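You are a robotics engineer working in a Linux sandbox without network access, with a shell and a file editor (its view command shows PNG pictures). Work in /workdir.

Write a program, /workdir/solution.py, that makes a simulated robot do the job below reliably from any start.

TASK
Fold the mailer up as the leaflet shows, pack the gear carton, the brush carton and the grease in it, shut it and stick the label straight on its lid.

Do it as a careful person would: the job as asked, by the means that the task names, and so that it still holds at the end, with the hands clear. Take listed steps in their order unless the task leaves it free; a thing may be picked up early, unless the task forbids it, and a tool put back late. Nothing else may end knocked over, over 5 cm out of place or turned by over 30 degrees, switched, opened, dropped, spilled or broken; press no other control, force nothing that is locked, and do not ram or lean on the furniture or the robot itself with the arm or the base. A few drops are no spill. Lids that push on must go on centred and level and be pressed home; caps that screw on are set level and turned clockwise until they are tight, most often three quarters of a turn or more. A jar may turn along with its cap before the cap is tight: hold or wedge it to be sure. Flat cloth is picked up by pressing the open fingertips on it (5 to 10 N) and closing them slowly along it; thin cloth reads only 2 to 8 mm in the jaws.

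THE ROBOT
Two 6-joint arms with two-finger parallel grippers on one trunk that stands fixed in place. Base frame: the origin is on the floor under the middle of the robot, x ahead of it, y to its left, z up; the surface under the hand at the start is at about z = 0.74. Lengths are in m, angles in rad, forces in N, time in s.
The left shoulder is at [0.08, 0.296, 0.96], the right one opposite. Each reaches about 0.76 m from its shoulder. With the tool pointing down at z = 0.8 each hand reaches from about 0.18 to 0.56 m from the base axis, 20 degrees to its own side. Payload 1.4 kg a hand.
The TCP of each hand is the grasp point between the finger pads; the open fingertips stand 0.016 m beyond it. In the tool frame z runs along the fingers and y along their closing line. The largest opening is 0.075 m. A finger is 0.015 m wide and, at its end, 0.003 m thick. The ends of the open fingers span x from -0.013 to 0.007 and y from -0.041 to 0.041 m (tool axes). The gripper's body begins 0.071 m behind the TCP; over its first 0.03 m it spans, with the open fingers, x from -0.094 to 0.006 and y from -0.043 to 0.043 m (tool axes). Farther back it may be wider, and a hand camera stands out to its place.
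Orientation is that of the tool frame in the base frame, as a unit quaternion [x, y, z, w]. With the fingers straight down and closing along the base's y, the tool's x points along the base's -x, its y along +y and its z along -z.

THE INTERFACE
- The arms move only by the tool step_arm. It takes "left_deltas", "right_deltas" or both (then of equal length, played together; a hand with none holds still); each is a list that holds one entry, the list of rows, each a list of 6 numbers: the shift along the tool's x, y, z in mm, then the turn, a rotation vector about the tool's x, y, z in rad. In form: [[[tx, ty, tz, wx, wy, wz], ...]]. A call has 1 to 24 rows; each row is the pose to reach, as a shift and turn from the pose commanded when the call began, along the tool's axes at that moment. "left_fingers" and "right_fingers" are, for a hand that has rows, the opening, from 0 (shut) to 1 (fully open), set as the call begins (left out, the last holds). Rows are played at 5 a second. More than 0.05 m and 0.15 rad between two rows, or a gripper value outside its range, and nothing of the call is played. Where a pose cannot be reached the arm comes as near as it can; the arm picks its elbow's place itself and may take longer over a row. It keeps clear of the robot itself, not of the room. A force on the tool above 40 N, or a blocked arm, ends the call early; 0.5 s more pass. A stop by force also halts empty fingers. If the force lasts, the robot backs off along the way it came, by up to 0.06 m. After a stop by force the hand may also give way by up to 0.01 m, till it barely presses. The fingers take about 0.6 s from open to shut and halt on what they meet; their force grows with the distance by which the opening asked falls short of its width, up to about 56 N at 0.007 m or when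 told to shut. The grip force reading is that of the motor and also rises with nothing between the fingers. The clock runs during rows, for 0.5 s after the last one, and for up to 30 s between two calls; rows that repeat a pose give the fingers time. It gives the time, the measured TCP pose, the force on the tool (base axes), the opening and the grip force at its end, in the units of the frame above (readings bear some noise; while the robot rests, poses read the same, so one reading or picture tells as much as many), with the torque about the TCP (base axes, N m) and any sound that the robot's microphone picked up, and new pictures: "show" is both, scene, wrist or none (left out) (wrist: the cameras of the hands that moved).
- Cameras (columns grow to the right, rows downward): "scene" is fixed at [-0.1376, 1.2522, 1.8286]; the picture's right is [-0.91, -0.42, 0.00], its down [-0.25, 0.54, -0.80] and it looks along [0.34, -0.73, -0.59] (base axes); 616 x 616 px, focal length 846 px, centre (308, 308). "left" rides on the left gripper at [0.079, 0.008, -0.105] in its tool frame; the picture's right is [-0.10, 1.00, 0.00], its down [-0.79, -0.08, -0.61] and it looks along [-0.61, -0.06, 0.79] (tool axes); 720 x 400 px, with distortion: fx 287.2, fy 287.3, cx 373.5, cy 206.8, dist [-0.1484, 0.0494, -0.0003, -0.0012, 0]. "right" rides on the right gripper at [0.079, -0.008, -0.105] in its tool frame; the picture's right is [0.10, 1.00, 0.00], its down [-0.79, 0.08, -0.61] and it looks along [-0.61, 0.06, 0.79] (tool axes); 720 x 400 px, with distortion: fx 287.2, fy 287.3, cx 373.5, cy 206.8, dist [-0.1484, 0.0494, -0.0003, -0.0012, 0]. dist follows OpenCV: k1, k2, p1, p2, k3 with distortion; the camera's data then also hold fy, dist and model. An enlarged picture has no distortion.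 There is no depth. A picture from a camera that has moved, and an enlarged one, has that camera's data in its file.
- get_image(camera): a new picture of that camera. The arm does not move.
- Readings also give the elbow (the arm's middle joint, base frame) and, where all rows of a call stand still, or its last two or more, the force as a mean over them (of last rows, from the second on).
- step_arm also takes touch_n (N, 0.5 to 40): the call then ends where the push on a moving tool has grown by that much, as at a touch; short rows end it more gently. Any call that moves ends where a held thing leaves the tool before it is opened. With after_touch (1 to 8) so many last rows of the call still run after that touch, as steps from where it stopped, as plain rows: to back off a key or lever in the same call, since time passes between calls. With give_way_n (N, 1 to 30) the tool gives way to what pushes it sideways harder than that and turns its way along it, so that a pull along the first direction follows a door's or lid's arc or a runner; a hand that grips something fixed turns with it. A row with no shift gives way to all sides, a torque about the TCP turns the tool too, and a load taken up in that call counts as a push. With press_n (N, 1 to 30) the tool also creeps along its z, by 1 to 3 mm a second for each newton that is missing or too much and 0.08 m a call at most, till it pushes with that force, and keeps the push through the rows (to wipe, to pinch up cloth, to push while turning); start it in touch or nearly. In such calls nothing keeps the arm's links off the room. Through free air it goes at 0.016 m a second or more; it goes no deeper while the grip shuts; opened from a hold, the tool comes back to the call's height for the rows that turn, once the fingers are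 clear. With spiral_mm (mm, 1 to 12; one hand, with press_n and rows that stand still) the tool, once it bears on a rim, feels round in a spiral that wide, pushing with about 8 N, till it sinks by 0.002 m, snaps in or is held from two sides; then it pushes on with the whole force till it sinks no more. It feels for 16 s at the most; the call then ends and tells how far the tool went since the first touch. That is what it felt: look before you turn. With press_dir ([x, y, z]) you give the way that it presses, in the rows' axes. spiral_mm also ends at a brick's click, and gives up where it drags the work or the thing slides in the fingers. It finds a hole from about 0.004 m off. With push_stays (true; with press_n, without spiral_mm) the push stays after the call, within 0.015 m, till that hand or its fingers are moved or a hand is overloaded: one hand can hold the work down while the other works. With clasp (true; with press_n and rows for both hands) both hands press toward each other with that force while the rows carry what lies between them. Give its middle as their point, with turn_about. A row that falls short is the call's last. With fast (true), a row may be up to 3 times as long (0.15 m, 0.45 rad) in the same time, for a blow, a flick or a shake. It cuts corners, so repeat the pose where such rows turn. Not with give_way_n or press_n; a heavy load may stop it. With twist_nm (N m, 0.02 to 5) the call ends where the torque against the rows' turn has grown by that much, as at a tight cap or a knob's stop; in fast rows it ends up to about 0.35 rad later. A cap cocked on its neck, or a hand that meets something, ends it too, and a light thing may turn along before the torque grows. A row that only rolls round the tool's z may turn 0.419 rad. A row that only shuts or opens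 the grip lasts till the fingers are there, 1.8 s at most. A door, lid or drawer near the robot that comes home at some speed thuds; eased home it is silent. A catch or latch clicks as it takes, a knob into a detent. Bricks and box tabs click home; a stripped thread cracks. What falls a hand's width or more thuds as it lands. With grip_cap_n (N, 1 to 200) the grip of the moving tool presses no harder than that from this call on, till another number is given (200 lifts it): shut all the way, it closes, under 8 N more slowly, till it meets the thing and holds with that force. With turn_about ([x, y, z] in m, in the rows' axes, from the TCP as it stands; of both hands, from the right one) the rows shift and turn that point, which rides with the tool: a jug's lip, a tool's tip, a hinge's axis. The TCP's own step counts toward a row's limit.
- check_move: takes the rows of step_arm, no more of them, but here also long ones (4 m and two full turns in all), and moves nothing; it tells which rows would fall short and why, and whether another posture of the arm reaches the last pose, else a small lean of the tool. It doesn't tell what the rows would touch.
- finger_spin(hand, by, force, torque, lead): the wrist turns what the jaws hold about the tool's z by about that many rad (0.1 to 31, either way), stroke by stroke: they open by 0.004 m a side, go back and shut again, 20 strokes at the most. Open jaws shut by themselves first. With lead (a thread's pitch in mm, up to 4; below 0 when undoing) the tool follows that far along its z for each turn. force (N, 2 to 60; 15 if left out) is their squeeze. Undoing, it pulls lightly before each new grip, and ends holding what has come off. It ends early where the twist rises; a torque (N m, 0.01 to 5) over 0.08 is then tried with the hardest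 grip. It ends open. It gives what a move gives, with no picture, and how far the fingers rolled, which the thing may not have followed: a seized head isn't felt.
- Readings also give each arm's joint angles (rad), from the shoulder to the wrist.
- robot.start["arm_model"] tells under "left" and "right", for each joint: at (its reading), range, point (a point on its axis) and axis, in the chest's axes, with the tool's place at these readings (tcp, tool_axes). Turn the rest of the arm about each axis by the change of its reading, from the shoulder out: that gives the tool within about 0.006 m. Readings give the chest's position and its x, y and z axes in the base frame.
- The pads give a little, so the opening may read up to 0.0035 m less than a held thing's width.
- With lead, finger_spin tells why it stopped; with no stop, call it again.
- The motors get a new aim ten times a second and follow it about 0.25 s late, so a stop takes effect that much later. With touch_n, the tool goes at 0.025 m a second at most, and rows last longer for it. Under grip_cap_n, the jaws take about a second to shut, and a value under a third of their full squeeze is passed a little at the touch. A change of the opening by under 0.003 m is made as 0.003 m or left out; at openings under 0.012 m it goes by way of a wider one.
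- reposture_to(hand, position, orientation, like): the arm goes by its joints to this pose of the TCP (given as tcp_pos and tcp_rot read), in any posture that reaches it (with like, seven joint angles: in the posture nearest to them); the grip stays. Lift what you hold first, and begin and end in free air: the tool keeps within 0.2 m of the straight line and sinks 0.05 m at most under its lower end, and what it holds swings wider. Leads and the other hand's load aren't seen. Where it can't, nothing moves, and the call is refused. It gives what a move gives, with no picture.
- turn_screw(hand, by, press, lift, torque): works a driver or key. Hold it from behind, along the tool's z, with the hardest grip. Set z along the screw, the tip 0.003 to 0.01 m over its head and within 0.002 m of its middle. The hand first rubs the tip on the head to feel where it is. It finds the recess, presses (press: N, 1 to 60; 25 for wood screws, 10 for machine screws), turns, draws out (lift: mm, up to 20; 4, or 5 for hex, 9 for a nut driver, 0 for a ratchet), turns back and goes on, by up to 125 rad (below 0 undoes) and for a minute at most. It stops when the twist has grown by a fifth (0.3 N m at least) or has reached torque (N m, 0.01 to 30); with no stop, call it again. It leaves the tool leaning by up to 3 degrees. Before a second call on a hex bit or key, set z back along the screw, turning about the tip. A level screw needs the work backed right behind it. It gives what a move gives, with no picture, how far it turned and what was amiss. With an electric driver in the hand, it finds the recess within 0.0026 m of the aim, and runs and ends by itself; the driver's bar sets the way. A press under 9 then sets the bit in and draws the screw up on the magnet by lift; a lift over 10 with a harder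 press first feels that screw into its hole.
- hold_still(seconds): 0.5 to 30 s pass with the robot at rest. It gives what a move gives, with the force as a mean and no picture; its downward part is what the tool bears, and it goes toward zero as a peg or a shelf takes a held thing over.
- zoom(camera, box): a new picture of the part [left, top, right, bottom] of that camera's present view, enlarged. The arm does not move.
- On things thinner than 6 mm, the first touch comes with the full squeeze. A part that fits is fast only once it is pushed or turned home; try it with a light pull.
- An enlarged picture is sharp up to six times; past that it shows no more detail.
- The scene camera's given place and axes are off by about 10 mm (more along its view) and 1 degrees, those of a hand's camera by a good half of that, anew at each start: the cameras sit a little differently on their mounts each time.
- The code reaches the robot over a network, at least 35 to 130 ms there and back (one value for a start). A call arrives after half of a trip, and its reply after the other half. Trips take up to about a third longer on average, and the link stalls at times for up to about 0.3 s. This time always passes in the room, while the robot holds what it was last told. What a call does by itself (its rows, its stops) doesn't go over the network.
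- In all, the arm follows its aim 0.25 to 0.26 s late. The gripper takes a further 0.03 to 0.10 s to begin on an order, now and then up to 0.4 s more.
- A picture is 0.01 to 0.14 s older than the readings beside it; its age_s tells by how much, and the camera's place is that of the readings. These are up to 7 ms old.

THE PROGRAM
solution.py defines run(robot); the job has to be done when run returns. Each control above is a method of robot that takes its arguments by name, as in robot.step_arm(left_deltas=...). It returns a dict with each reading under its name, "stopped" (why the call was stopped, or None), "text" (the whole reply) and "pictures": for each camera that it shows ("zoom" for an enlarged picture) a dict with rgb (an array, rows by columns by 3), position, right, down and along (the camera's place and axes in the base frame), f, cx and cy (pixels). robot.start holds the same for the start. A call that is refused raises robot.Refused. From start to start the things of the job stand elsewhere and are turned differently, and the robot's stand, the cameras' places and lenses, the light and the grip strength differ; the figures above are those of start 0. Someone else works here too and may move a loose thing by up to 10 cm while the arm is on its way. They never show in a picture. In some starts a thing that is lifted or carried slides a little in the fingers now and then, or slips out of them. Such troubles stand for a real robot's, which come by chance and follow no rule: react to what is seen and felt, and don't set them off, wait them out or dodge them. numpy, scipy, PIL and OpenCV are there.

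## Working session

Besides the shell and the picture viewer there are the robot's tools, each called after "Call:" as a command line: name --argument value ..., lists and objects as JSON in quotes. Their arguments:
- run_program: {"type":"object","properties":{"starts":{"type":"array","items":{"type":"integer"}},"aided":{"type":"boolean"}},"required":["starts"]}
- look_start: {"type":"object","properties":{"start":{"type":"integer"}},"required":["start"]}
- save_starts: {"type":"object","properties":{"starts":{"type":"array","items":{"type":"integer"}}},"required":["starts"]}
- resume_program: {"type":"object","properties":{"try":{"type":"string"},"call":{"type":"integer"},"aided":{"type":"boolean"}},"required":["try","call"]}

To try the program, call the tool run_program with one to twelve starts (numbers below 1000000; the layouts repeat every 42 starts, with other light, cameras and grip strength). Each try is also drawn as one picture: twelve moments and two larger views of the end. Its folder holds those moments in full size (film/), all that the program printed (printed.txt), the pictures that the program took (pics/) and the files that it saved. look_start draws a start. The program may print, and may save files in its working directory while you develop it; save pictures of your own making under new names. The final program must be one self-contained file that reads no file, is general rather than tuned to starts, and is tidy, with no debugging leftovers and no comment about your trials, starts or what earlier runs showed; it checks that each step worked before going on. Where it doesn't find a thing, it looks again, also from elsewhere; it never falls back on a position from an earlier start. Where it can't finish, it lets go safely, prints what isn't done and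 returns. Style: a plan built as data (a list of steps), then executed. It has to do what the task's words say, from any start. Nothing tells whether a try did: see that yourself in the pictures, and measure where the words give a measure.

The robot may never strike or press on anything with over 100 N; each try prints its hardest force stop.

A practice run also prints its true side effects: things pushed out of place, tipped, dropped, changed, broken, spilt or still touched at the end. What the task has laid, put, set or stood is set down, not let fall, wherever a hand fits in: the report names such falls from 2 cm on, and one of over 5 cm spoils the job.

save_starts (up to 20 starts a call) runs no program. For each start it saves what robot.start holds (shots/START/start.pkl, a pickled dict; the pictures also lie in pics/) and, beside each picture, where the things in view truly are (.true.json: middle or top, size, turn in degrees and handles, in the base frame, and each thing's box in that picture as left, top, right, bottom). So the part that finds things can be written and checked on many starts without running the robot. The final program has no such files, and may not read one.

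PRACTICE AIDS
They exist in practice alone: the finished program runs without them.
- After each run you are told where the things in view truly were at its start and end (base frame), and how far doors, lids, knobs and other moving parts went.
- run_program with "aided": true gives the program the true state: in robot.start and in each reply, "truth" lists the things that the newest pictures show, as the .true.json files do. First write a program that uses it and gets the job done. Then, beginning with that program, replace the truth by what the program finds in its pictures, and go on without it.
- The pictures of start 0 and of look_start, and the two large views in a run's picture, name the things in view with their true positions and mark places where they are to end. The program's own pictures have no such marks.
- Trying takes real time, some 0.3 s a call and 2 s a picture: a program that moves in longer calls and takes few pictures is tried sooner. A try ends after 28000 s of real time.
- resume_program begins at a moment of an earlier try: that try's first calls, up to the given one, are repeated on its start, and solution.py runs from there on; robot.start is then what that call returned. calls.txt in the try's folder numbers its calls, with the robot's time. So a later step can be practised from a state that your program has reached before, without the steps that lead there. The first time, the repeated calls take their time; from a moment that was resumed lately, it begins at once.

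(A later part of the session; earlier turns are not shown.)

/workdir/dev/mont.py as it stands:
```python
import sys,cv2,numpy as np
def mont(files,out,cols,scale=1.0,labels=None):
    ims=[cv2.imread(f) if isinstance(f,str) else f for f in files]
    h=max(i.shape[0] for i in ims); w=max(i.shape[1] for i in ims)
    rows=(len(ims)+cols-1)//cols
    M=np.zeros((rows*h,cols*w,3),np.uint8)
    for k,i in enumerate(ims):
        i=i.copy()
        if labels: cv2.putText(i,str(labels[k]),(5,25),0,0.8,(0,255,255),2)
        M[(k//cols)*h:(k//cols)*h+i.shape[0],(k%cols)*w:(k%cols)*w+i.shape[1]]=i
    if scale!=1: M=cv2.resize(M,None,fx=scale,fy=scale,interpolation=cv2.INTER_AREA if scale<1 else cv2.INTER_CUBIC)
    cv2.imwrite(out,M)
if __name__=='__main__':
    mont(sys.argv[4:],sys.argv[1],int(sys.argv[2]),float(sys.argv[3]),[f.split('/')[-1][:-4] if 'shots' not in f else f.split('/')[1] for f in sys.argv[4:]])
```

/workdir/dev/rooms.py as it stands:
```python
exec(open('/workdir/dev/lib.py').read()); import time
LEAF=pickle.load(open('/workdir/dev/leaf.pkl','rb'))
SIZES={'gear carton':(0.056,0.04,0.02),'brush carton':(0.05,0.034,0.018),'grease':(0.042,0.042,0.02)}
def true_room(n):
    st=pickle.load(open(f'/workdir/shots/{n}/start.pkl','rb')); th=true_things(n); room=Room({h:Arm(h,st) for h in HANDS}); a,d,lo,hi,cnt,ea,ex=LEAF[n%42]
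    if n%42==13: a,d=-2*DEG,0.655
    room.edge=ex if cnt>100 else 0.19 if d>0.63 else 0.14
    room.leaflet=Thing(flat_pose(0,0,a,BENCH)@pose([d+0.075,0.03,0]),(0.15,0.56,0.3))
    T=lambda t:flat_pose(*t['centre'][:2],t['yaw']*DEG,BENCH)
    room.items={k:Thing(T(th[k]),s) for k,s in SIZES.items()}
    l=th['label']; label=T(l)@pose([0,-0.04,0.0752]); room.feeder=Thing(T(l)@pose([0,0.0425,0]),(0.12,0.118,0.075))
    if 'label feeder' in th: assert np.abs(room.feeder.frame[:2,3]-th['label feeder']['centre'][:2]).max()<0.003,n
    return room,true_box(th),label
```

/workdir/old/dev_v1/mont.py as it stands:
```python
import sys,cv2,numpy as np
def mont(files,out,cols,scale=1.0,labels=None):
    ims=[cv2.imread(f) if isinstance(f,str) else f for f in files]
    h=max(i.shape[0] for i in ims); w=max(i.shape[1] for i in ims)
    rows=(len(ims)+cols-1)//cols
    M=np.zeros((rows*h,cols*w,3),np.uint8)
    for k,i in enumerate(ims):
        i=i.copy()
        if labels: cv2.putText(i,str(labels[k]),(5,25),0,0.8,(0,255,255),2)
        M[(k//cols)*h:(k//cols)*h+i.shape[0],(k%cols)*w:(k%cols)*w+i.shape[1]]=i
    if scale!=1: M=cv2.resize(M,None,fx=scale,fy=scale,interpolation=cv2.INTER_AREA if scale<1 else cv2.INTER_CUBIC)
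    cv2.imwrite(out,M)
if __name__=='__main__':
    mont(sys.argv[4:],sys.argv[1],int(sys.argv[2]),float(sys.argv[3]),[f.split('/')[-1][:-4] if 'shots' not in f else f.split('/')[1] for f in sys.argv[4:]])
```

```bash
cd /workdir; for s in 15 29 21 20 7 26 1 10 23 30 36 41; do echo "$s $(grep '^## end' runs/088_start$s/log.txt)"; done; for n in $(seq 0 41); do echo -n "$n: "; grep -E '^!!!!|^## end|Error' /tmp/dry/$n/log.txt | cut -c1-100 | tr '\n' '|'; echo; done; pgrep -af dry.py
```

```text
15 ## end call 739 t 1552 pics 186 cpu 164 real 2397
29 ## end call 694 t 1511 pics 178 cpu 181 real 2354
21 ## end call 671 t 1460 pics 168 cpu 124 real 2329
20 ## end call 720 t 1550 pics 180 cpu 182 real 2466
7 ## end call 667 t 1372 pics 168 cpu 120 real 2156
26 ## end call 673 t 1411 pics 172 cpu 115 real 2181
1 ## end call 675 t 1411 pics 169 cpu 120 real 2193
10 ## end call 654 t 1348 pics 168 cpu 134 real 2122
23 ## end call 727 t 1562 pics 190 cpu 190 real 2563
30 ## end call 658 t 1349 pics 167 cpu 114 real 2082
36 ## end call 734 t 1662 pics 209 cpu 190 real 2563
41 ## end call 653 t 1394 pics 168 cpu 120 real 2189
0: ## end call 615 t 1215 pics 141 cpu 57 real 60|
1: ## end call 533 t 1017 pics 126 cpu 67 real 246|
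2: !!!! Setback at 'roll and lock the left wall': the left hand can't reach [ 0.41 -0.11  0.76]|!!!! Setback at 'roll and lock the left wall': the left hand can't reach [ 0.41 -0.11  0.76]|!!!! Setback at 'roll and lock the left wall': the left hand can't reach [ 0.41 -0.11  0.76]|!!!! Setback at 'roll and lock the left wall': the left hand can't reach [ 0.41 -0.11  0.76]|!!!! Stopped because the left hand can't reach [ 0.41 -0.11  0.76]. Not done: roll and lock the left|## end call 337 t 638 pics 72 cpu 49 real 76|
3: ## end call 563 t 1079 pics 132 cpu 61 real 63|
4: ## end call 536 t 999 pics 128 cpu 54 real 72|
5: ## end call 550 t 1049 pics 130 cpu 54 real 58|
6: ## end call 529 t 1018 pics 127 cpu 57 real 61|
7: ## end call 563 t 1063 pics 136 cpu 61 real 79|
8: ## end call 554 t 1043 pics 138 cpu 58 real 61|
9: ## end call 569 t 1065 pics 133 cpu 54 real 55|
10: ## end call 539 t 1016 pics 128 cpu 53 real 56|
11: ## end call 558 t 1050 pics 132 cpu 48 real 50|
12: ## end call 563 t 1050 pics 137 cpu 71 real 83|
13: ## end call 577 t 1119 pics 139 cpu 74 real 85|
14: ## end call 623 t 1172 pics 144 cpu 69 real 72|
15: ## end call 570 t 1125 pics 133 cpu 74 real 97|
16: ## end call 567 t 1079 pics 135 cpu 59 real 62|
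17: ## end call 553 t 1038 pics 135 cpu 55 real 61|
18: ## end call 579 t 1124 pics 140 cpu 65 real 70|
19: ## end call 557 t 1045 pics 132 cpu 85 real 98|
20: ## end call 625 t 1213 pics 143 cpu 79 real 85|
21: ## end call 554 t 1054 pics 130 cpu 89 real 102|
22: ## end call 558 t 1070 pics 130 cpu 83 real 93|
23: ## end call 564 t 1070 pics 136 cpu 82 real 92|
24: ## end call 557 t 1040 pics 131 cpu 87 real 98|
25: ## end call 559 t 1043 pics 137 cpu 79 real 85|
26: ## end call 573 t 1075 pics 136 cpu 76 real 78|
27: ## end call 570 t 1097 pics 136 cpu 78 real 80|
28: ## end call 598 t 1172 pics 140 cpu 84 real 87|
29: ## end call 587 t 1100 pics 140 cpu 185 real 187|
30: 
31: ## end call 587 t 1123 pics 144 cpu 67 real 72|
32: ## end call 625 t 1209 pics 149 cpu 88 real 98|
33: ## end call 542 t 1029 pics 132 cpu 82 real 91|
34: ## end call 522 t 995 pics 124 cpu 64 real 72|
35: ## end call 536 t 1025 pics 129 cpu 56 real 58|
36: ## end call 589 t 1147 pics 141 cpu 57 real 58|
37: ## end call 541 t 1053 pics 129 cpu 78 real 78|
38: ## end call 572 t 1092 pics 139 cpu 55 real 55|
39: ## end call 569 t 1112 pics 137 cpu 64 real 63|
40: ## end call 534 t 1023 pics 127 cpu 72 real 72|
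41: ## end call 541 t 1028 pics 129 cpu 57 real 56|
```

```bash
cd /workdir; sed -n '/^## stick/,$p' runs/088_start15/log.txt | cut -c1-200; head -3 runs/088_start15/log.txt | cut -c1-200; grep -n 'pinch Pinch' runs/088_start*/log.txt | sed 's/edge.*pinch//' 
```

```text
## stick the label on | call 666 t 1414 pics 169 cpu 156 real 2274
  take L-1 Clasp 666
   measure [668, 669] [374 87 5] moved[-0.5 0.0 0.2] 0.2s sc 223 ag 0.87 err[-0.3 -0.2 0.1] 
     . 672 L [-111 -2 19] m[1 2 3] F[-0 -0 2] w0.0  box[0.3 0.3 -0.2]
     . 672 R [111 -1 22] m[-2 1 0] F[-0 0 -0] w0.0  box[0.3 0.3 -0.2]
     . 673 L [-95 -1 21] m[-2 1 1] F[3 -1 2] w0.0  box[0.4 1.0 0.1]
     . 673 R [94 1 23] m[3 -1 -1] F[-4 -0 0] w0.0  box[0.4 1.0 0.1]
  carry to [428 4 44] 673
     . 675 L [14 -15 20] m[-2 1 2] F[2 1 3] w0.0  box[90.9 43.5 36.9]
     . 675 R [162 104 19] m[2 5 3] F[-3 -2 1] w0.0  box[90.9 43.5 36.9]
     . 676 L [-97 -2 19] m[-1 2 2] F[3 -0 2] w0.0  box[0.0 -5.6 -2.7]
     . 676 R [93 -4 20] m[4 4 2] F[-4 0 1] w0.0  box[0.0 -5.6 -2.7]
     . 677 L [-125 -2 80] m[3 2 2] F[0 -0 0] w0.0  box[-0.2 -5.8 -3.0]
     . 677 R [122 -0 83] m[0 0 -1] F[-0 1 -1] w0.0  box[-0.2 -5.8 -3.0]
   measure [679, 680] [424 -1 42] moved[0.4 -6.2 -2.8] 0.2s sc 259 ag 0.94 err[0.4 -0.1 -0.0] lw=84(89)
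  do label  R+1 - try 0 680
   notice label 684 [281 -207 -1] [-1.6 1.7 -0.3]
     . 686 R [31 -279 74] m[-0 3 -1] F[1 1 -3] w50.9  box[-0.5 0.0 0.1]
     . 687 R [51 -255 73] m[-0 1 -0] F[0 1 -1] w50.9  box[-0.5 0.0 0.1]
     . 688 R [45 -260 86] m[1 1 -2] F[1 1 -4] w25.0  box[-0.5 0.0 0.1]
     . 689 R [54 -250 94] m[0 1 -1] F[1 1 -2] w25.0  box[-0.5 0.0 0.1]
     . 690 R [49 -258 91] m[-2 -0 -2] F[-0 0 -1] w0.0  box[-0.5 0.0 0.1]
     . 691 R [49 -256 102] m[-1 0 -2] F[1 1 -3] w0.0  box[-0.5 0.0 0.1]
     . 692 R [52 -252 123] m[1 1 -1] F[0 0 -2] w0.0  box[-0.5 0.0 0.1]
     . 693 R [54 -252 168] m[-1 1 -1] F[0 1 -1] w0.0  box[-0.5 0.0 0.1]
   notice label 694 [342 -208 -12] [-1.5 0.8 0.2]
!!!! Setback at 'stick the label on': the label is still on the feeder
  let go 694
   measure [696, 697] [424 1 42] moved[-1.4 1.1 0.0] 0.2s sc 316 ag 0.95 err[-1.1 0.9 0.3] lw=85(89)
  do label  R+1 - try 0 697
   notice label 699 [342 -208 -12] [-1.0 0.7 0.2]
     . 701 R [69 -227 83] m[-2 1 -11] F[4 3 -11] w50.1  box[0.9 -1.1 0.1]
     . 702 R [77 -221 81] m[14 13 -8] F[9 4 -16] w50.4  box[0.9 -1.1 0.1]
     . 703 R [87 -211 86] m[-0 -1 -3] F[1 1 -3] w25.4  box[0.9 -1.1 0.1]
     . 704 R [97 -205 93] m[-1 1 0] F[-0 0 -0] w25.4  box[0.9 -1.1 0.1]
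     . 705 R [88 -212 90] m[-1 0 -1] F[1 1 -1] w0.0  box[0.9 -1.1 0.1]
     . 706 R [89 -210 99] m[-0 1 -0] F[0 0 -1] w0.0  box[0.9 -1.1 0.1]
     . 707 R [94 -205 122] m[1 0 -0] F[0 0 -1] w0.0  box[0.9 -1.1 0.1]
     . 708 R [95 -206 168] m[-0 1 -1] F[0 0 -1] w0.0  box[0.9 -1.1 0.1]
   notice label 709 [342 -208 -12] [-1.1 0.8 0.2]
!!!! Setback at 'stick the label on': the label is still on the feeder
  let go 709
   measure [711, 712] [425 1 42] moved[0.7 0.0 -0.0] 0.2s sc 242 ag 0.93 err[-0.2 0.9 0.1] 
  do label  R+1 - try 0 712
   notice label 714 [343 -208 -12] [-1.1 1.3 0.2]
     . 716 R [68 -227 83] m[-0 2 -11] F[4 3 -11] w50.9  box[0.2 -1.1 0.1]
     . 717 R [75 -221 81] m[16 14 -8] F[10 5 -17] w51.2  box[0.2 -1.1 0.1]
     . 718 R [85 -212 86] m[1 0 -2] F[1 1 -2] w25.3  box[0.2 -1.1 0.1]
     . 719 R [96 -204 94] m[0 0 -0] F[0 0 -1] w25.3  box[0.2 -1.1 0.1]
     . 720 R [87 -212 90] m[-1 1 -1] F[0 0 -1] w0.0  box[0.2 -1.1 0.1]
     . 721 R [89 -210 99] m[-0 1 -0] F[0 0 -1] w0.0  box[0.2 -1.1 0.1]
     . 722 R [95 -205 122] m[-1 -0 -0] F[0 0 -0] w0.0  box[0.2 -1.1 0.1]
     . 723 R [95 -206 168] m[0 1 -1] F[1 1 -1] w0.0  box[0.2 -1.1 0.1]
   notice label 724 [342 -207 -12] [-1.6 0.4 0.2]
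!!!! Setback at 'stick the label on': the label is still on the feeder
  let go 724
   measure [726, 727] [424 1 42] moved[-0.4 -0.6 -0.0] 0.1s sc 252 ag 0.89 err[-0.7 0.4 0.2] 
  do label  R+1 - try 0 727
   notice label 729 [342 -208 -12] [-1.3 0.9 0.2]
     . 731 R [68 -225 83] m[-0 1 -10] F[4 3 -11] w50.1  box[0.6 -0.5 0.2]
     . 732 R [76 -220 80] m[16 13 -8] F[9 5 -16] w50.6  box[0.6 -0.5 0.2]
   !! 733 stopped in row 2 (right hand): the force on the tool passed its limit at 40 N (the reading
!!!! Setback at 'stick the label on': stopped in row 2 (right hand): the force on the tool passed its limit at 40 N (the readings are from after the stop); the commanded pose is now the measured one
!!!! Stopped because stopped in row 2 (right hand): the force on the tool passed its limit at 40 N (the readings are from after the stop); the commanded pose is now the measured one. Not done: stick t
  let go 733
## end call 739 t 1552 pics 186 cpu 164 real 2397
   notice gear carton 69 [334 321 -90] 
   notice brush carton 69 [471 321 -98] 
   notice grease 69 [425 418 -108] 
runs/088_start1/log.txt:6: Pinch(cast=Cast(worker='right', side=-1), slope=40, skew=0)
runs/088_start10/log.txt:6: Pinch(cast=Cast(worker='right', side=1), slope=40, skew=0)
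runs/088_start15/log.txt:6: Pinch(cast=Cast(worker='right', side=1), slope=70, skew=0)
runs/088_start20/log.txt:8: Pinch(cast=Cast(worker='right', side=-1), slope=40, skew=0)
runs/088_start21/log.txt:6: Pinch(cast=Cast(worker='right', side=1), slope=40, skew=-15)
runs/088_start23/log.txt:6: Pinch(cast=Cast(worker='right', side=1), slope=40, skew=-30)
runs/088_start26/log.txt:6: Pinch(cast=Cast(worker='right', side=-1), slope=40, skew=0)
runs/088_start29/log.txt:16: Pinch(cast=Cast(worker='right', side=1), slope=70, skew=-30)
runs/088_start30/log.txt:6: Pinch(cast=Cast(worker='right', side=1), slope=40, skew=0)
runs/088_start36/log.txt:6: Pinch(cast=Cast(worker='right', side=1), slope=40, skew=0)
runs/088_start41/log.txt:6: Pinch(cast=Cast(worker='right', side=-1), slope=40, skew=0)
runs/088_start7/log.txt:6: Pinch(cast=Cast(worker='right', side=1), slope=50, skew=-30)
```

```bash
cd /workdir; cat src/m_job.py
```

```text
# ---------------------------------------------------------------- the robot at work

def apart(a, b):
    """How far two poses on the bench differ, a turn counting as its sweep at 0.15 m."""
    return max(np.linalg.norm((a - b)[:2, 3]), 0.15 * abs(wrap(heading(a) - heading(b))))


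Cargo = namedtuple("Cargo", "name grasp origin")
BENCH_GRID = np.mgrid[0.22:0.73:0.04, -0.5:0.53:0.04, BENCH:BENCH + 1].reshape(3, -1).T
PATCH = np.vstack([_disc(diameter, 0)[::4] for diameter in (35, 80, 140)])
BOX_INSIDE = np.mgrid[-80:81:4, -48:49:4, 16:17].reshape(3, -1).T * MM


class Job:
    """What the robot knows of the bench, and its means to look and to act."""

    def __init__(self, robot):
        self.rig = Rig(robot)
        self.scene_view = View(robot.start["pictures"]["scene"])
        self.survey = Survey(self.rig.arms, self.scene_view.frame)
        self.room = Room(self.rig.arms)
        self.pilot = Pilot(self.rig, self.room, self.scene_view.frame[:3, 3])
        self.berths, self.grip, self.anchor, self.cargo = {}, None, None, None
        self.locked, self.packed, self.packing_cast = set(), set(), None

    # ---- looking

    def camera_pose(self, camera):
        return self.survey.scene if camera == "scene" else self.rig.arms[camera].tip @ self.rig.arms[camera].camera

    def look(self, camera):
        view = self.rig.look(camera)
        view.frame, view.camera = self.camera_pose(camera), camera
        return view

    def zoom(self, points):
        """An enlarged scene picture of these points."""
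        side = self.scene_view.rgb.shape[0]
        pixels = np.nan_to_num(self.scene_view.project(points, self.survey.scene))
        half = np.clip(np.ptp(pixels, axis=0).max() / 2 + 12, side / 10, side / 2 - 1)
        middle = np.clip((pixels.min(0) + pixels.max(0)) / 2, half, side - half)
        view = self.rig.zoom("scene", np.r_[middle - half, middle + half])
        view.frame, view.camera = self.survey.scene @ inverse(self.survey.given) @ view.frame, "scene"
        return view

    def look_at(self, name, points, nearest=0.22, farthest=0.36, tried=()):
        self.fly(name, self.pilot.vantage(name, points, nearest, farthest, tried), 0.0, rest=2)
        return self.look(name)

    def card_points(self, creases=()):
        """Points on the mailer, more of them on what these creases swing."""
        frames = panel_frames(self.room.angles)
        return np.vstack([apply(self.room.box @ frames[name], CARD_POINTS[name][::24 if name in creases else 90])
                          for name in PANELS])

    def sightings(self, *views):
        balls = np.vstack([self.pilot.bulk(name)[0] for name in HANDS]).astype(float)
        return [Sighting(view, balls, 2.5 if view.camera in self.holders else 1.0) for view in views]

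    def measure(self, sightings, creases=()):
        """Fit the mailer to some pictures, searching all round if it has been moved; returns the fit if it is sound."""
        room = self.room
        fit = MailerFit(sightings, room.box, room.angles, creases, self.locked)
        if not fit.sound:
            sightings = sightings + self.sightings(self.look("scene"))
            fit = max([fit] + [MailerFit(sightings, box, room.angles, creases, self.locked)
                               for box in likely_places(sightings, room.box, room.angles)], key=lambda fit: fit.score)
        if fit.sound:
            room.box, room.angles = fit.flat, fit.angles
            return fit

    def inspect(self, name, creases=()):
        """Measure the mailer, and above all these creases, with a free hand's camera and the others.
        What doesn't show well is looked at again from elsewhere."""
        sightings, eyes, unseen, fit = [], [], creases, None
        for _ in range(3):
            points = self.card_points(unseen)
            view = self.look_at(name, points, tried=eyes)
            eyes.append(view.frame[:3, 3])
            sightings = sightings[:1] * bool(fit) + self.sightings(view, self.zoom(points), *map(self.look, self.holders))
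            fit = self.measure(sightings, creases)
            unseen = fit.unseen(creases) if fit else creases
            if fit and (not unseen or len(eyes) > 1):
                break
        if not fit:
            raise Failed("the mailer can't be made out")

    def notice(self, name, view):
        """Look for an item or the label in a picture, near its last place first."""
        kind, room = KINDS[name], self.room
        last = room.place_of(name)
        place = None if last is None else spot(view, kind, last[:2, 3] - 0.06, last[:2, 3] + 0.06)
        if place is None:
            place = spot(view, kind, (0.18, -0.6), (0.78, 0.6))
        if place is None:
            return False
        if name == "label":
            place = place @ flat_pose(0, 0, np.pi * (place[0, 1] < 0))
            room.label = place @ pose([0, -LABEL_LENGTH / 2, kind.size[2]])
            room.feeder = Thing(place @ pose([0, 0.0425, 0]), (0.12, 0.118, 0.075))
        else:
            turned = 0.0 if last is None else heading(last) - heading(place)
            turned = turned if kind.ring is not None else np.pi * round(turned / np.pi)
            room.items[name] = Thing(place @ flat_pose(0, 0, turned), kind.size)
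        return True

    def find(self, name):
        """Search for an item or the label: at its last place, from the scene camera, then wherever it may have been missed."""
        known, grid, eyes = self.room.place_of(name), BENCH_GRID + UP * KINDS[name].size[2], []
        odds = np.where(grid[:, 1] * self.rig.arms[LABELLER if name == "label" else PACKER].side > 0, 1.0, 0.2)

        def from_hand(place):
            view = self.look_at(HANDS[int(place[1] < 0)], place + PATCH, 0.25, 0.42, eyes[-1:])
            eyes.append(view.frame[:3, 3])
            whole = in_wrist_view(view.frame[None], (grid[:, None] + _disc(90, 0)[::8]).reshape(-1, 3)).reshape(-1, 4).all(1)
            odds[whole & (np.linalg.norm(grid - eyes[-1], axis=1) < 0.45)] *= 0.1
            return view

        def from_scene():
            for hand in HANDS:
                self.park(hand)
            self.rig.wait(0.5)
            return self.look("scene")

        def likeliest():
            near = np.linalg.norm(grid[:, None] - grid, axis=2) < 0.1
            best = (near @ odds).argmax()
            odds[near[best]] *= 0.5
            return from_hand(grid[best])

        for look in ([partial(from_hand, known[:3, 3])] * 2 if known is not None else []) + [from_scene] + [likeliest] * 16:
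            with suppress(Failed):
                if self.notice(name, look()):
                    return
        raise Failed(f"the {name} is nowhere to be seen")

    # ---- moving

    @property
    def holders(self):
        return [self.grip.cast.hand(role) for role in self.grip.hold.roles] if self.grip else []

    def park(self, name):
        if name not in self.berths:
            self.berths[name] = self.pilot.berth(name)
        if np.abs(self.rig.arms[name].aim - self.berths[name]).max() > 0.05:
            self.pilot.fly(name, self.berths[name], 0.0, rest=0)

    def make_way(self, name, tips):
        """Park the other hand if it is idle and in the way of these poses."""
        other = other_hand(name)
        q = self.rig.arms[name].linkage.joints(np.array(tips))
        if other not in self.holders and (ball_gaps(self.pilot.bulk(name, q, 0.04), self.pilot.bulk(other)) < 0.03).any():
            self.park(other)

    def fly(self, name, goal, width=None, rest=0):
        self.make_way(name, [blend(self.rig.arms[name].aim, goal, 0.5), goal])
        self.pilot.fly(name, goal, width, rest)

    def play(self, moves, frame=None):
        """Play moves given in a frame: the box's unless told otherwise, and for a hand that holds on, its anchor."""
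        frame, clicks = self.room.box if frame is None else frame, self.rig.clicks
        frames = {name: self.anchor if name in self.holders and self.grip.hold is not BACKSTOP else frame for name in HANDS}
        movers = [name for name in HANDS if any(name in move.paths for move in moves)]
        if len(movers) == 1:
            self.make_way(movers[0], [frames[movers[0]] @ tip for move in moves for tip, _ in move.paths[movers[0]]])
        arrived = set(self.holders)
        for move in moves:
            if move.clicks and self.rig.clicks >= clicks + move.clicks:
                continue
            paths = {name: [(frames[name] @ tip, frames[name][:3, :3] @ push) for tip, push in path]
                     for name, path in move.paths.items()}
            for name in [name for name in paths if name not in arrived]:
                arrived.add(name)
                if np.abs(self.rig.arms[name].aim - paths[name][0][0]).max() > 0.05:
                    self.pilot.fly(name, paths[name][0][0], move.fingers.get(name))
            self.rig.move(paths, move.pace, move.fingers, **move.options)
            self.room.angles = {**self.room.angles, **move.card}
            for name, path in paths.items():
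                self.verify(name, move, *path[-1])
                if move.taps:
                    frames[name] = self.room.box = self.feel(name, path[-1][0], move.taps) @ frames[name]
            if move.dwell:
                self.rig.wait(move.dwell)

    def verify(self, name, move, tip, push):
        arm = self.rig.arms[name]
        if move.exact:
            self.rig.settle(name, tip, push)
        if move.firm and name not in self.holders and np.linalg.norm((arm.aim - arm.tip)[:3, 3]) > 0.012:
            raise Failed(f"the {name} hand slid off")
        if move.span and not move.span[0] < arm.width < move.span[1]:
            raise Failed(f"the {name} hand has no proper grip")

    def feel(self, name, over, offsets):
        """Tap the card at these offsets ahead of a pose till the fingertips sink into slots; returns the shift to there."""
        arm, heights = self.rig.arms[name], []
        for offset in offsets:
            shift = pose(-unit(over[:3, 0] * [1, 1, 0]) * offset * MM)
            down = raised(shift @ over, -3)
            self.rig.move({name: [shift @ over, shift @ over, down, (down, press(4))]}, 0.005, rest=2)
            heights.append(arm.tip[2, 3])
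            if heights[-1] < np.median(heights[:-1] or heights) - 1 * MM:
                return shift
            self.rig.move({name: [down, shift @ over]}, 0.005, rest=0)
        raise Failed(f"the {name} hand doesn't find the slots")

    def approach(self, name, moves):
        """Go to where a hand's moves begin and look at the mailer from there, since someone may have moved it."""
        first = next(move for move in moves if name in move.paths)
        for _ in range(3):
            seen = self.room.box
            self.fly(name, seen @ first.paths[name][0][0], 0.0, rest=2)
            if not self.measure(self.sightings(self.look(name), self.zoom(self.card_points()))):
                self.inspect(name)
            if apart(seen, self.room.box) < 0.015:
                break

    def take(self, grip):
        if grip == self.grip:
            return
        self.leave()
        if grip.hold:
            cast, hold = grip
            self.approach(cast.hand(HOLDER), cast.moves(hold.take(cast.angles(self.room.angles))))
            self.play(cast.moves(hold.take(cast.angles(self.room.angles))))
            self.grip, self.anchor = grip, self.room.box

    def leave(self):
        if self.grip:
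            self.play(self.grip.cast.moves(self.grip.hold.leave(self.grip.cast.angles(self.room.angles))))
            self.grip = None

    def carry(self, leg):
        """Take the mailer along a leg of its route, and correct what it then is off by."""
        cast, hold = leg.grip
        self.take(leg.grip)
        if WORKER not in hold.roles:
            self.park(cast.worker)
        for boxes in (leg.boxes[1:], leg.boxes[-1:]):
            mirror = MIRROR if cast.side < 0 else np.eye(4)
            shifts = [inverse(self.anchor) @ box @ inverse(self.room.box) @ self.anchor for box in boxes]
            self.play(cast.moves([hold.carry([mirror @ shift @ mirror for shift in shifts])]))
            self.anchor, self.room.box = self.anchor @ shifts[-1], boxes[-1]
            self.play(cast.moves(hold.take(self.room.angles)[-1:]))
            if WORKER in hold.roles:
                self.leave()
            self.inspect(cast.worker)
            if self.grip is None or apart(self.room.box, boxes[-1]) < 0.006:
                break

    def pick_up(self, name, choose):
        """Hover over an item till it is seen to lie still, then lift it. Choose gives a grasp and what goes with it."""
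        for _ in range(4):
            grasp, rest = choose()
            planned, cast = self.room.items[name].frame, Cast(grasp.hand, 1)
            self.play(cast.moves([hover_move(grasp.tip, grasp.width)]), planned @ grasp.skew)
            if not self.notice(name, self.look(grasp.hand)):
                self.find(name)
            elif apart(planned, self.room.items[name].frame) < 0.02:
                place = self.room.items[name].frame @ grasp.skew
                self.play(cast.moves(pick_moves(grasp.tip, grasp.width)), place)
                self.pilot.loads[grasp.hand], self.cargo = ITEM_LOAD, Cargo(name, grasp, place)
                del self.room.items[name]
                return rest
        raise Failed(f"the {name} doesn't lie where it was seen")

    def unload(self):
        self.pilot.loads[self.cargo.grasp.hand], self.cargo = NO_LOAD, None

    def put_on_bench(self, place):
        name, grasp, _ = self.cargo
        self.play(Cast(grasp.hand, 1).moves(put_moves(grasp.tip, grasp.width, 35)), place)
        self.unload()
        self.room.items[name] = Thing(place, KINDS[name].size)

    def set_aside(self, name, box, angles, sweeps):
        self.leave()
        self.put_on_bench(self.pick_up(name, partial(side_place, self.room, name, box, angles, sweeps)))

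    def locate(self, name):
        """Find out where an item that has left the hand has got to: into the box, or else onto the bench."""
        inside, eyes = apply(self.room.box, BOX_INSIDE), []
        for _ in range(2 if len(self.locked) == 2 * len(LOCKED) else 0):
            view = self.look_at(min(HANDS, key=self.pilot.distance_to_box), inside[::23], 0.2, 0.3, eyes)
            eyes.append(view.frame[:3, 3])
            if KINDS[name].shows(view.colours(view.project(inside)[None])).sum() > 18:
                self.packed.add(name)
                return
        self.find(name)
        if (np.abs(apply(inverse(self.room.box), self.room.items[name].frame[:3, 3])) < BOX_INSIDE.max(0))[:2].all() and eyes:
            self.packed.add(name)
            del self.room.items[name]

    # ---- after a setback

    def lift_clear(self, name):
        """Take the load off a hand that is near something, open it unless it carries, and lift it."""
        arm = self.rig.arms[name]
        if self.pilot.gaps(name, arm.posture[None], arm.width)[0] < 0.02:
            width = min(arm.width + 0.018, 0.075) if arm.width > 0.0005 else 0.0
            with suppress(Failed):
                self.rig.move({name: arm.tip}, fingers={} if len(self.pilot.loads[name]) else {name: width}, grip_cap_n=200, rest=2)
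            way = UP if len(self.pilot.loads[name]) else unit(UP - arm.aim[:3, 2])
            for _ in range(3):
                with suppress(Failed):
                    self.rig.move({name: pose(0.025 * way) @ arm.aim}, 0.013, rest=0)

    def let_go(self):
        """Free both hands: the mailer is set down, and an item that is still in the fingers goes back to its place."""
        if self.cargo:
            arm = self.rig.arms[self.cargo.grasp.hand]
            if arm.width < self.cargo.grasp.width + 0.004:
                self.rig.move({arm.name: arm.aim}, fingers={arm.name: 0.0}, grip_cap_n=18, rest=6)
            if not 0.012 < arm.width < self.cargo.grasp.width + 0.004:
                self.unload()
        holder = self.grip.cast.hand(HOLDER) if self.grip and WORKER not in self.grip.hold.roles else None
        for name in HANDS:
            if name != holder:
                self.lift_clear(name)
        if holder:
            held = self.rig.arms[holder].aim @ inverse(self.grip.cast.tip(self.grip.hold.tip))
            if held[2, 2] > 0.98 and apart(held, self.anchor) > 0.02:
                self.anchor = self.room.box = flat_pose(*held[:2, 3], heading(held), self.anchor[2, 3])
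            try:
                self.leave()
            except Failed:
                self.lift_clear(holder)
        self.grip = None
        if self.cargo:
            self.put_on_bench(self.cargo.origin)

    def take_stock(self, creases):
        """Look the mailer over, and find any item that has gone astray."""
        self.inspect(min((name for name in HANDS if not len(self.pilot.loads[name])), key=self.pilot.distance_to_box), creases)
        for name in ITEMS:
            if name not in self.room.items and name not in self.packed:
                self.locate(name)
```

```bash
cd /workdir; ls runs/088_start15/pics | tail -40 | tr '\n' ' '; ls runs/088_start15/film | tr '\n' ' '; sed -n '680,696p' runs/088_start15/calls.txt | cut -c1-250; sed -n '/^## label/,$p' runs/087_start15/log.txt | head -22 | cut -c1-150; head -3 runs/087_start15/log.txt
```

```text
715_zoom.json 715_zoom.png 722_left.json 722_left.png 723_zoom.json 723_zoom.png 725_right.json 725_right.png 726_zoom.json 726_zoom.png 736_left.json 736_left.png 737_zoom.json 737_zoom.png 741_right.json 741_right.png 752_right.json 752_right.png 754_right.json 754_right.png 755_zoom.json 755_zoom.png 757_right.json 757_right.png 767_right.json 767_right.png 769_right.json 769_right.png 770_zoom.json 770_zoom.png 772_right.json 772_right.png 782_right.json 782_right.png 784_right.json 784_right.png 785_zoom.json 785_zoom.png 787_right.json 787_right.png 00_0s.png 01_42s.png 02_82s.png 03_166s.png 04_231s.png 05_370s.png 06_533s.png 07_781s.png 08_920s.png 09_1137s.png 10_1328s.png 11_1552s.png 680 1444.9 s zoom
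681 1448.8 s step_arm
682 1451.7 s step_arm
683 1454.6 s step_arm
684 1454.7 s get_image
685 1458.6 s step_arm
686 1459.8 s step_arm
687 1461.8 s step_arm
688 1463.5 s step_arm
689 1465.5 s step_arm
690 1467.3 s step_arm
691 1468.9 s step_arm
692 1470.8 s step_arm
693 1473.4 s step_arm
694 1473.5 s get_image
695 1476.9 s step_arm
696 1477.0 s get_image
## label 3
  do label  R+1 - try 0 3
   notice label 5 [281 -207 -1] [-1.0 1.8 -0.2]
     . 7 R [129 -171 72] m[-0 0 1] F[-0 0 -0] w50.6  box[-109.8 62.3 148.0]
            label [137.5 -131.5 -10.3] z 815.0 tilt 0
     . 8 R [134 -142 71] m[0 1 1] F[-0 0 0] w50.6  box[-109.8 62.3 148.0]
            label [137.5 -131.5 -10.3] z 815.0 tilt 0
     . 9 R [133 -148 84] m[1 -0 -0] F[0 0 -1] w25.4  box[-109.8 62.3 148.0]
            label [138.9 -123.6 -11.3] z 820.0 tilt 5
     . 10 R [136 -136 93] m[0 0 1] F[-0 -0 1] w25.4  box[-109.8 62.3 148.0]
            label [139.6 -119.7 -11.3] z 829.0 tilt 18
     . 11 R [134 -144 92] m[-1 -4 -3] F[-0 -0 -1] w0.2  box[-109.8 62.3 148.0]
            label [141.0 -117.9 -11.3] z 828.0 tilt 0
     . 12 R [135 -143 101] m[-1 -1 -2] F[-0 0 -1] w0.2  box[-109.8 62.3 148.0]
            label [141.0 -117.9 -10.3] z 832.0 tilt 19
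     . 13 R [135 -138 122] m[0 0 0] F[-0 -0 -0] w0.2  box[-109.8 62.3 148.0]
            label [140.2 -116.7 -10.3] z 843.0 tilt 45
     . 14 R [135 -138 167] m[-0 0 0] F[-0 -0 0] w0.2  box[-109.8 62.3 148.0]
            label [138.8 -129.7 -10.3] z 878.0 tilt 71
   notice label 15 False 
     . 19 R [20 -4 64] m[1 0 1] F[-0 0 0] w0.2  box[-109.8 62.3 148.0]
            label [20.8 15.6 -0.3] z 781.0 tilt 49
gauge [-2.1 2.8 -0.3]
edge 0.188 leaflet [718 17 86] [0.15 0.44 0.3 ] pinch Pinch(cast=Cast(worker='right', side=1), slope=70, skew=0)
## label 3
```

```bash
cd /workdir; python3 dev/mont.py v/m.png 2 1 runs/088_start15/pics/741_right.png runs/088_start15/pics/752_right.png runs/088_start15/pics/757_right.png runs/088_start15/film/11_1552s.png
```

```text
(no output)
```

View /workdir/v/m.png

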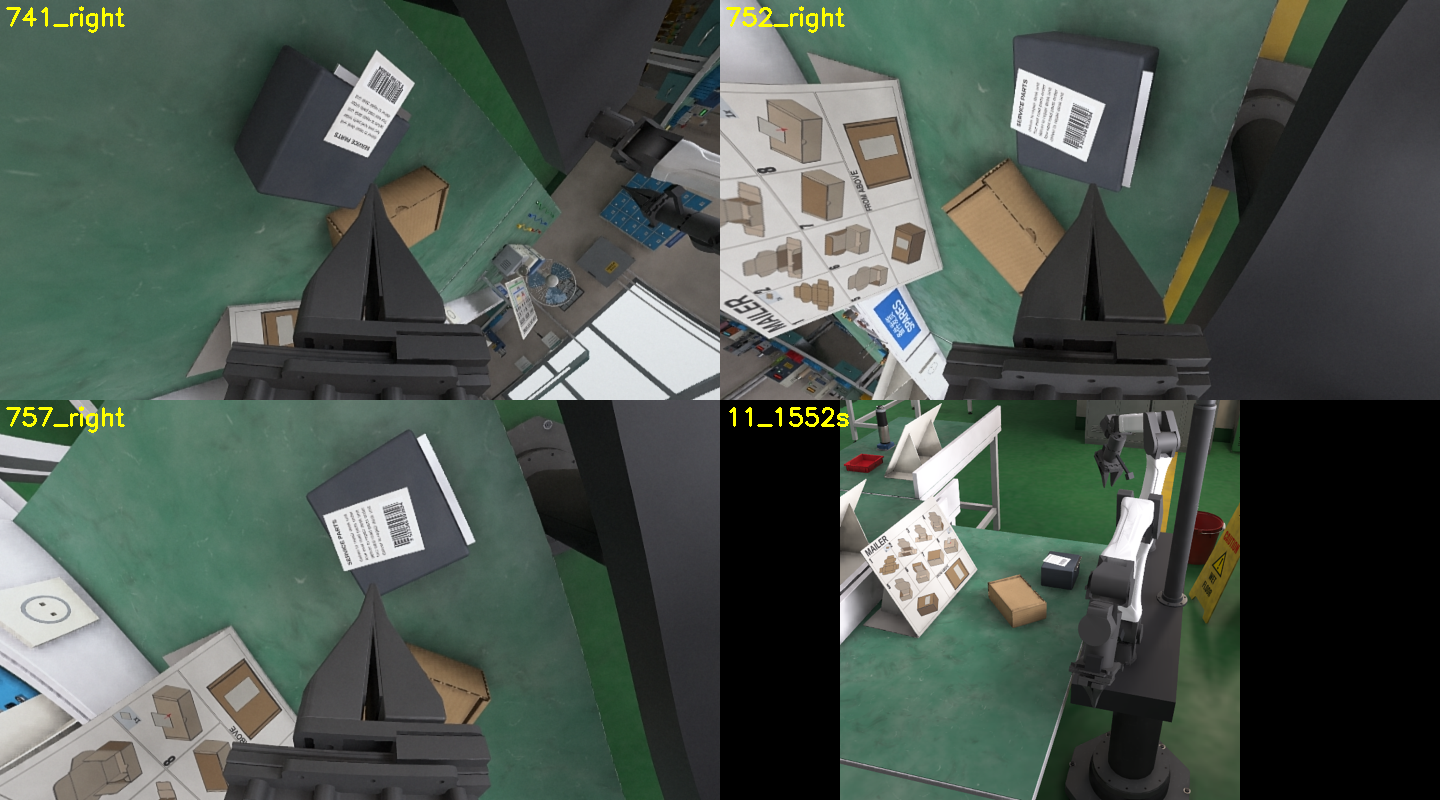

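```bash
cd /workdir; for s in 29 21 7 26 1 10 23 30 41; do sed -n '/^## stick/,$p' runs/088_start$s/log.txt | grep -A9 -m1 'notice label' | awk '{printf "%s ", $(NF-3)}' | cut -c1-150; grep 'on lid' runs/088_start$s/log.txt;  done; sed -n '/^## lower the lid/,$p' runs/088_start20/log.txt | cut -c1-170 | head -120
```

```text
-32] w50.8 w50.8 w24.8 w24.8 w0.4 w0.4 w0.4 w0.4 notice 
   on lid [19.2 -9.8 -178.1] 693
-22] w23.9 w23.9 w12.0 w12.0 w0.2 w0.2 w0.2 w0.2 notice 
   on lid [22.1 0.2 175.3] 670
-24] w23.9 w23.9 w12.2 w12.2 w0.4 w0.4 w0.4 w0.4 notice 
   on lid [24.5 -5.7 -177.5] 666
9] w24.0 w24.0 w12.2 w12.2 w0.3 w0.3 w0.3 w0.3 notice 
   on lid [18.2 -1.6 -178.1] 672
12] w23.9 w23.9 w12.0 w12.0 w0.2 w0.2 w0.2 w0.2 notice 
   on lid [17.9 -1.7 -177.5] 674
-18] w24.1 w24.1 w12.0 w12.0 w0.3 w0.3 w0.3 w0.3 notice 
   on lid [19.8 -7.3 177.5] 653
-22] w24.0 w24.0 w12.0 w12.0 w0.2 w0.2 w0.2 w0.2 notice 
   on lid [20.4 -0.4 -178.7] 726
-17] w23.9 w23.9 w12.1 w12.1 w0.3 w0.3 w0.3 w0.3 notice 
   on lid [24.5 -3.6 -178.5] 657
39] w24.1 w24.1 w11.9 w11.9 w0.4 w0.4 w0.4 w0.4 notice 
   on lid [19.6 0.6 -179.1] 652
## lower the lid | call 614 t 1340 pics 154 cpu 163 real 2200
     . 615 R [39 44 186] m[-1 1 1] F[-1 1 -0] w2.1 tuck=28 box[-0.5 1.4 0.2] tilt 1
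     . 616 R [39 44 186] m[-1 1 1] F[-1 0 -0] w30.1  box[-0.5 1.4 0.2]
     . 617 R [127 3 218] m[0 2 -1] F[-1 1 -1] w30.1  box[-0.5 1.4 0.2]
  do lower_lid_moves  L-1 - try 0 617
   measure [619, 620] [376 24 5] moved[0.3 -0.5 -0.4] 0.1s sc 216 ag 0.87 err[0.8 -1.9 -0.6] 
     . 621 L [0 47 202] m[-0 4 5] F[-1 -1 1] w0.0 tuck=30 box[-1.0 1.8 0.5]
     . 622 L [5 -77 81] m[-5 -3 -6] F[1 1 -2] w0.0 tuck=50 lid=71 lw=88 rw=88 box[-0.8 1.9 0.6]
     . 624 L [-21 -79 164] m[1 2 4] F[-2 -1 2] w0.0 tuck=38 lid=40 box[-0.8 1.6 0.4]
   measure [626, 627] [377 25 5] moved[-0.5 1.3 0.2] 2.1s sc 241 ag 0.84 err[0.3 -0.3 -0.2] lid=39(40)
## tuck the flap in | call 627 t 1367 pics 158 cpu 167 real 2237
  take L-1 Backstop 627
   measure [629, 630] [377 25 5] moved[0.3 -0.2 0.1] 0.5s sc 180 ag 0.84 err[0.4 -0.3 -0.0] 
     . 631 R [2 93 30] m[-2 -0 0] F[-0 -0 0] w41.6 back=91 box[-0.7 0.5 -0.1]
     . 632 R [3 88 28] m[-3 -3 2] F[-0 -1 1] w41.6  box[-0.5 -0.4 -0.3]
  do curl_tuck_moves  L-1 Backstop try 0 632
     . 634 L [12 -93 133] m[2 4 2] F[-0 0 0] w0.0  box[-0.6 -0.2 -0.5]
     . 635 L [12 -79 93] m[2 6 3] F[-0 2 -0] w0.0 tuck=67 lid=43 box[-0.4 -1.3 -1.1]
     . 635 R [4 85 32] m[-4 -1 -2] F[-1 -2 -1] w41.4  box[-0.4 -1.3 -1.1]
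     . 636 L [12 -53 70] m[2 2 2] F[-0 2 0] w0.0 tuck=108 lid=40 box[-0.4 -1.3 -1.1]
     . 636 R [3 85 32] m[-3 -0 -2] F[-1 -3 -1] w41.4  box[-0.4 -1.3 -1.1]
     . 637 L [13 -19 75] m[1 0 0] F[1 3 -2] w0.0 tuck=132 lid=30 rw=85 lw=87 box[-0.4 -1.3 -1.1]
     . 637 R [3 85 33] m[-3 -1 -3] F[-1 -3 -1] w41.4  box[-0.4 -1.3 -1.1]
     . 639 L [13 -86 158] m[1 1 2] F[-0 -0 1] w0.0 tuck=72 lid=38 rw=87 box[-0.6 -1.4 -1.0]
     . 639 R [4 87 31] m[-4 -2 -1] F[-1 -1 0] w41.6  box[-0.6 -1.4 -1.0]
   measure [641, 642, 643] [376 25 4] moved[-0.5 -1.6 -0.9] 0.7s sc 218 ag 0.84 err[0.1 -0.2 0.1] lid=37(38) tuck=74(72)
  do tuck_in_moves  L-1 Backstop try 0 643
     . 645 L [-9 -24 148] m[1 3 3] F[-1 -0 1] w54.3  box[-0.1 0.2 -0.1]
     . 646 L [-10 -36 103] m[2 -0 2] F[-1 0 0] w54.5 tuck=88 lid=52 box[0.3 -0.4 -0.2]
     . 646 R [2 86 32] m[-2 -2 -2] F[-1 -1 -1] w41.6  box[0.3 -0.4 -0.2]
     . 647 L [-10 -19 89] m[2 2 4] F[-1 2 -0] w54.5 tuck=114 lid=56 box[0.2 -0.6 -0.4]
     . 647 R [2 85 33] m[-2 -1 -3] F[-1 -2 -1] w41.4  box[0.2 -0.6 -0.4]
     . 648 L [-10 -20 80] m[2 1 1] F[0 1 -3] w52.0 tuck=117 lid=62 box[0.2 -0.6 -0.4]
     . 648 R [2 85 33] m[-2 -1 -3] F[-1 -2 -1] w41.4  box[0.2 -0.6 -0.4]
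     . 649 L [-10 -23 73] m[2 -0 1] F[-0 0 -3] w51.3 tuck=115 lid=72 lw=88 box[0.2 -0.6 -0.4]
     . 649 R [3 85 32] m[-3 -1 -2] F[-1 -1 -1] w41.6  box[0.2 -0.6 -0.4]
     . 650 L [-8 -24 73] m[-0 -8 -1] F[-1 -2 -2] w49.2 tuck=119 box[0.2 -0.6 -0.4]
     . 650 R [2 86 32] m[-2 -1 -2] F[-1 -1 -1] w41.6  box[0.2 -0.6 -0.4]
     . 651 L [-7 -37 70] m[-1 -10 -2] F[-2 -2 -0] w48.5 tuck=99 lid=79 box[0.2 -0.6 -0.4]
     . 651 R [2 87 31] m[-2 -2 -1] F[-0 -1 0] w41.6  box[0.2 -0.6 -0.4]
     . 652 L [-9 -60 126] m[1 3 2] F[-0 -0 1] w48.3 rw=89 box[0.6 -1.1 -0.7]
   measure [654, 655, 656] [374 24 3] moved[0.5 -1.8 -0.7] 0.7s sc 231 ag 0.87 err[-0.2 -0.9 -0.1] lid=79(79) tuck=71(99)
  do tuck_in_moves  L-1 Backstop try 1 656
     . 658 L [-5 -48 67] m[-3 -2 -3] F[-1 -1 0] w54.3  box[0.2 0.8 -0.1]
     . 659 L [-11 -38 93] m[2 -3 3] F[-2 -1 2] w54.3  box[0.3 -1.2 -0.7]
     . 659 R [1 84 33] m[-1 0 -3] F[-1 -1 -1] w41.6  box[0.3 -1.2 -0.7]
     . 660 L [-12 -29 81] m[4 15 10] F[-0 4 -1] w54.5 lid=82 tuck=97 box[0.3 -2.2 -0.7]
!!!! Setback at 'tuck the flap in': the left hand slid off
  let go 660
     . 665 R [151 99 122] m[-0 0 -2] F[-1 0 -1] w41.6  box[0.7 -3.1 -1.2]
   measure [667, 668] [370 23 2] moved[0.5 -3.8 -1.0] 0.8s sc 197 ag 0.85 err[-0.1 -0.8 0.3] lid=91(82) tuck=84(97)
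  take L-1 Backstop 668
   measure [670, 671] [370 23 2] moved[0.2 0.2 -0.3] 1.3s sc 246 ag 0.92 err[-0.1 -0.7 -0.2] tuck=84(97)
     . 673 R [3 94 30] m[-3 -1 0] F[-1 -0 -0] w41.4  box[0.1 0.4 0.2]
     . 674 R [3 88 29] m[-3 -3 0] F[-1 -0 -0] w41.4  box[-0.0 -0.1 -0.1]
  do tuck_in_moves  L-1 Backstop try 0 674
     . 677 L [-6 -43 53] m[-3 2 -0] F[-1 -0 1] w54.5 tuck=88 lid=92 box[-0.1 0.0 -0.3]
     . 678 L [-9 -28 90] m[1 -5 1] F[-2 -1 2] w54.5  box[0.3 -3.7 -1.4]
     . 678 R [3 82 32] m[-3 3 -2] F[-1 -1 -1] w41.4  box[0.3 -3.7 -1.4]
     . 679 L [-13 -10 91] m[5 -8 1] F[-1 -0 1] w54.5  box[0.2 -7.0 -2.3]
     . 679 R [3 77 32] m[-3 8 -2] F[-1 -1 -2] w41.4  box[0.2 -7.0 -2.3]
     . 680 L [-19 -21 71] m[11 2 11] F[-1 -0 1] w54.5  box[0.2 -7.0 -2.3]
!!!! Setback at 'tuck the flap in': the left hand slid off
  let go 680
     . 685 R [152 98 122] m[-2 1 -2] F[-0 0 -1] w41.4  box[0.1 -7.5 -2.4]
   measure [687, 688] [362 22 -0] moved[0.7 -8.8 -2.3] 0.5s sc 194 ag 0.91 err[0.4 -1.3 0.1] lid=91(91) tuck=75(88) lw=85(89)
  take L-1 Backstop 688
   measure [690, 691] [363 23 -0] moved[-0.3 1.2 0.0] 0.5s sc 208 ag 0.84 err[0.2 -0.3 0.2] tuck=75(88) lw=85(89)
     . 692 R [3 92 29] m[-3 1 1] F[-1 -0 0] w41.6  box[-0.1 0.1 -0.0]
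     . 693 R [2 88 29] m[-2 -3 1] F[-1 -1 0] w41.6  box[0.1 -0.1 -0.4]
  do tuck_in_moves  L-1 Backstop try 0 693
     . 695 L [-0 -41 52] m[-8 -3 -11] F[2 2 -6] w54.5  box[-0.0 0.0 -0.2]
     . 696 L [-10 -34 93] m[2 -4 1] F[-1 -0 1] w54.5  box[0.7 -3.3 -1.1]
     . 696 R [3 82 32] m[-3 2 -2] F[-1 -1 -1] w41.6  box[0.7 -3.3 -1.1]
     . 697 L [-13 -10 91] m[5 -8 1] F[-1 -0 1] w54.5  box[0.8 -5.4 -1.9]
     . 697 R [3 79 33] m[-3 6 -3] F[-1 -2 -2] w41.4  box[0.8 -5.4 -1.9]
     . 698 L [-19 -21 71] m[11 1 10] F[-1 -1 1] w54.5  box[0.8 -6.0 -2.1]
!!!! Setback at 'tuck the flap in': the left hand slid off
  let go 698
     . 703 R [152 98 119] m[-2 1 1] F[-0 -0 1] w41.6  box[0.5 -6.0 -1.6]
   measure [705, 706] [356 22 -2] moved[0.4 -6.7 -1.7] 0.6s sc 171 ag 0.83 ?tuck err[-0.4 -0.7 -0.0] lid=91(91) tuck=79(88) lw=85(89)
   measure [705, 709, 710] [356 22 -2] moved[0.0 0.4 -0.0] 0.7s sc 308 ag 0.86 err[-0.1 -0.4 -0.2] lid=91(91) tuck=83(88)
  take L-1 Backstop 710
   measure [712, 713] [356 22 -2] moved[0.2 -0.2 0.1] 0.4s sc 207 ag 0.85 err[0.1 -0.6 -0.1] tuck=83(88)
     . 714 R [2 93 29] m[-2 -1 1] F[-0 -0 1] w42.1  box[0.2 0.6 -0.4]
     . 715 R [3 88 30] m[-3 -4 0] F[-1 -1 0] w42.1  box[0.2 -0.1 -0.4]
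  do tuck_in_moves  L-1 Backstop try 0 715
     . 717 L [1 -34 52] m[-9 -5 -12] F[2 2 -5] w54.5  box[0.6 0.3 -0.6]
     . 718 L [-9 -27 92] m[0 -6 -0] F[-1 -0 1] w54.5  box[0.9 -1.8 -0.8]
     . 718 R [3 85 32] m[-3 -0 -2] F[-1 -2 -1] w41.9  box[0.9 -1.8 -0.8]
     . 719 L [-13 -9 91] m[5 -8 1] F[-1 -0 1] w54.5  box[0.7 -3.7 -1.4]
     . 719 R [3 82 33] m[-3 3 -3] F[-1 -2 -1] w41.9  box[0.7 -3.7 -1.4]
     . 720 L [-18 -21 71] m[10 2 10] F[-1 -1 1] w54.5  box[1.0 -4.1 -1.8]
!!!! Setback at 'tuck the flap in': the left hand slid off
!!!! Stopped because the left hand slid off. Not done: tuck the flap in, press the lid home, stick the label on.
## end call 720 t 1550 pics 180 cpu 182 real 2466
```

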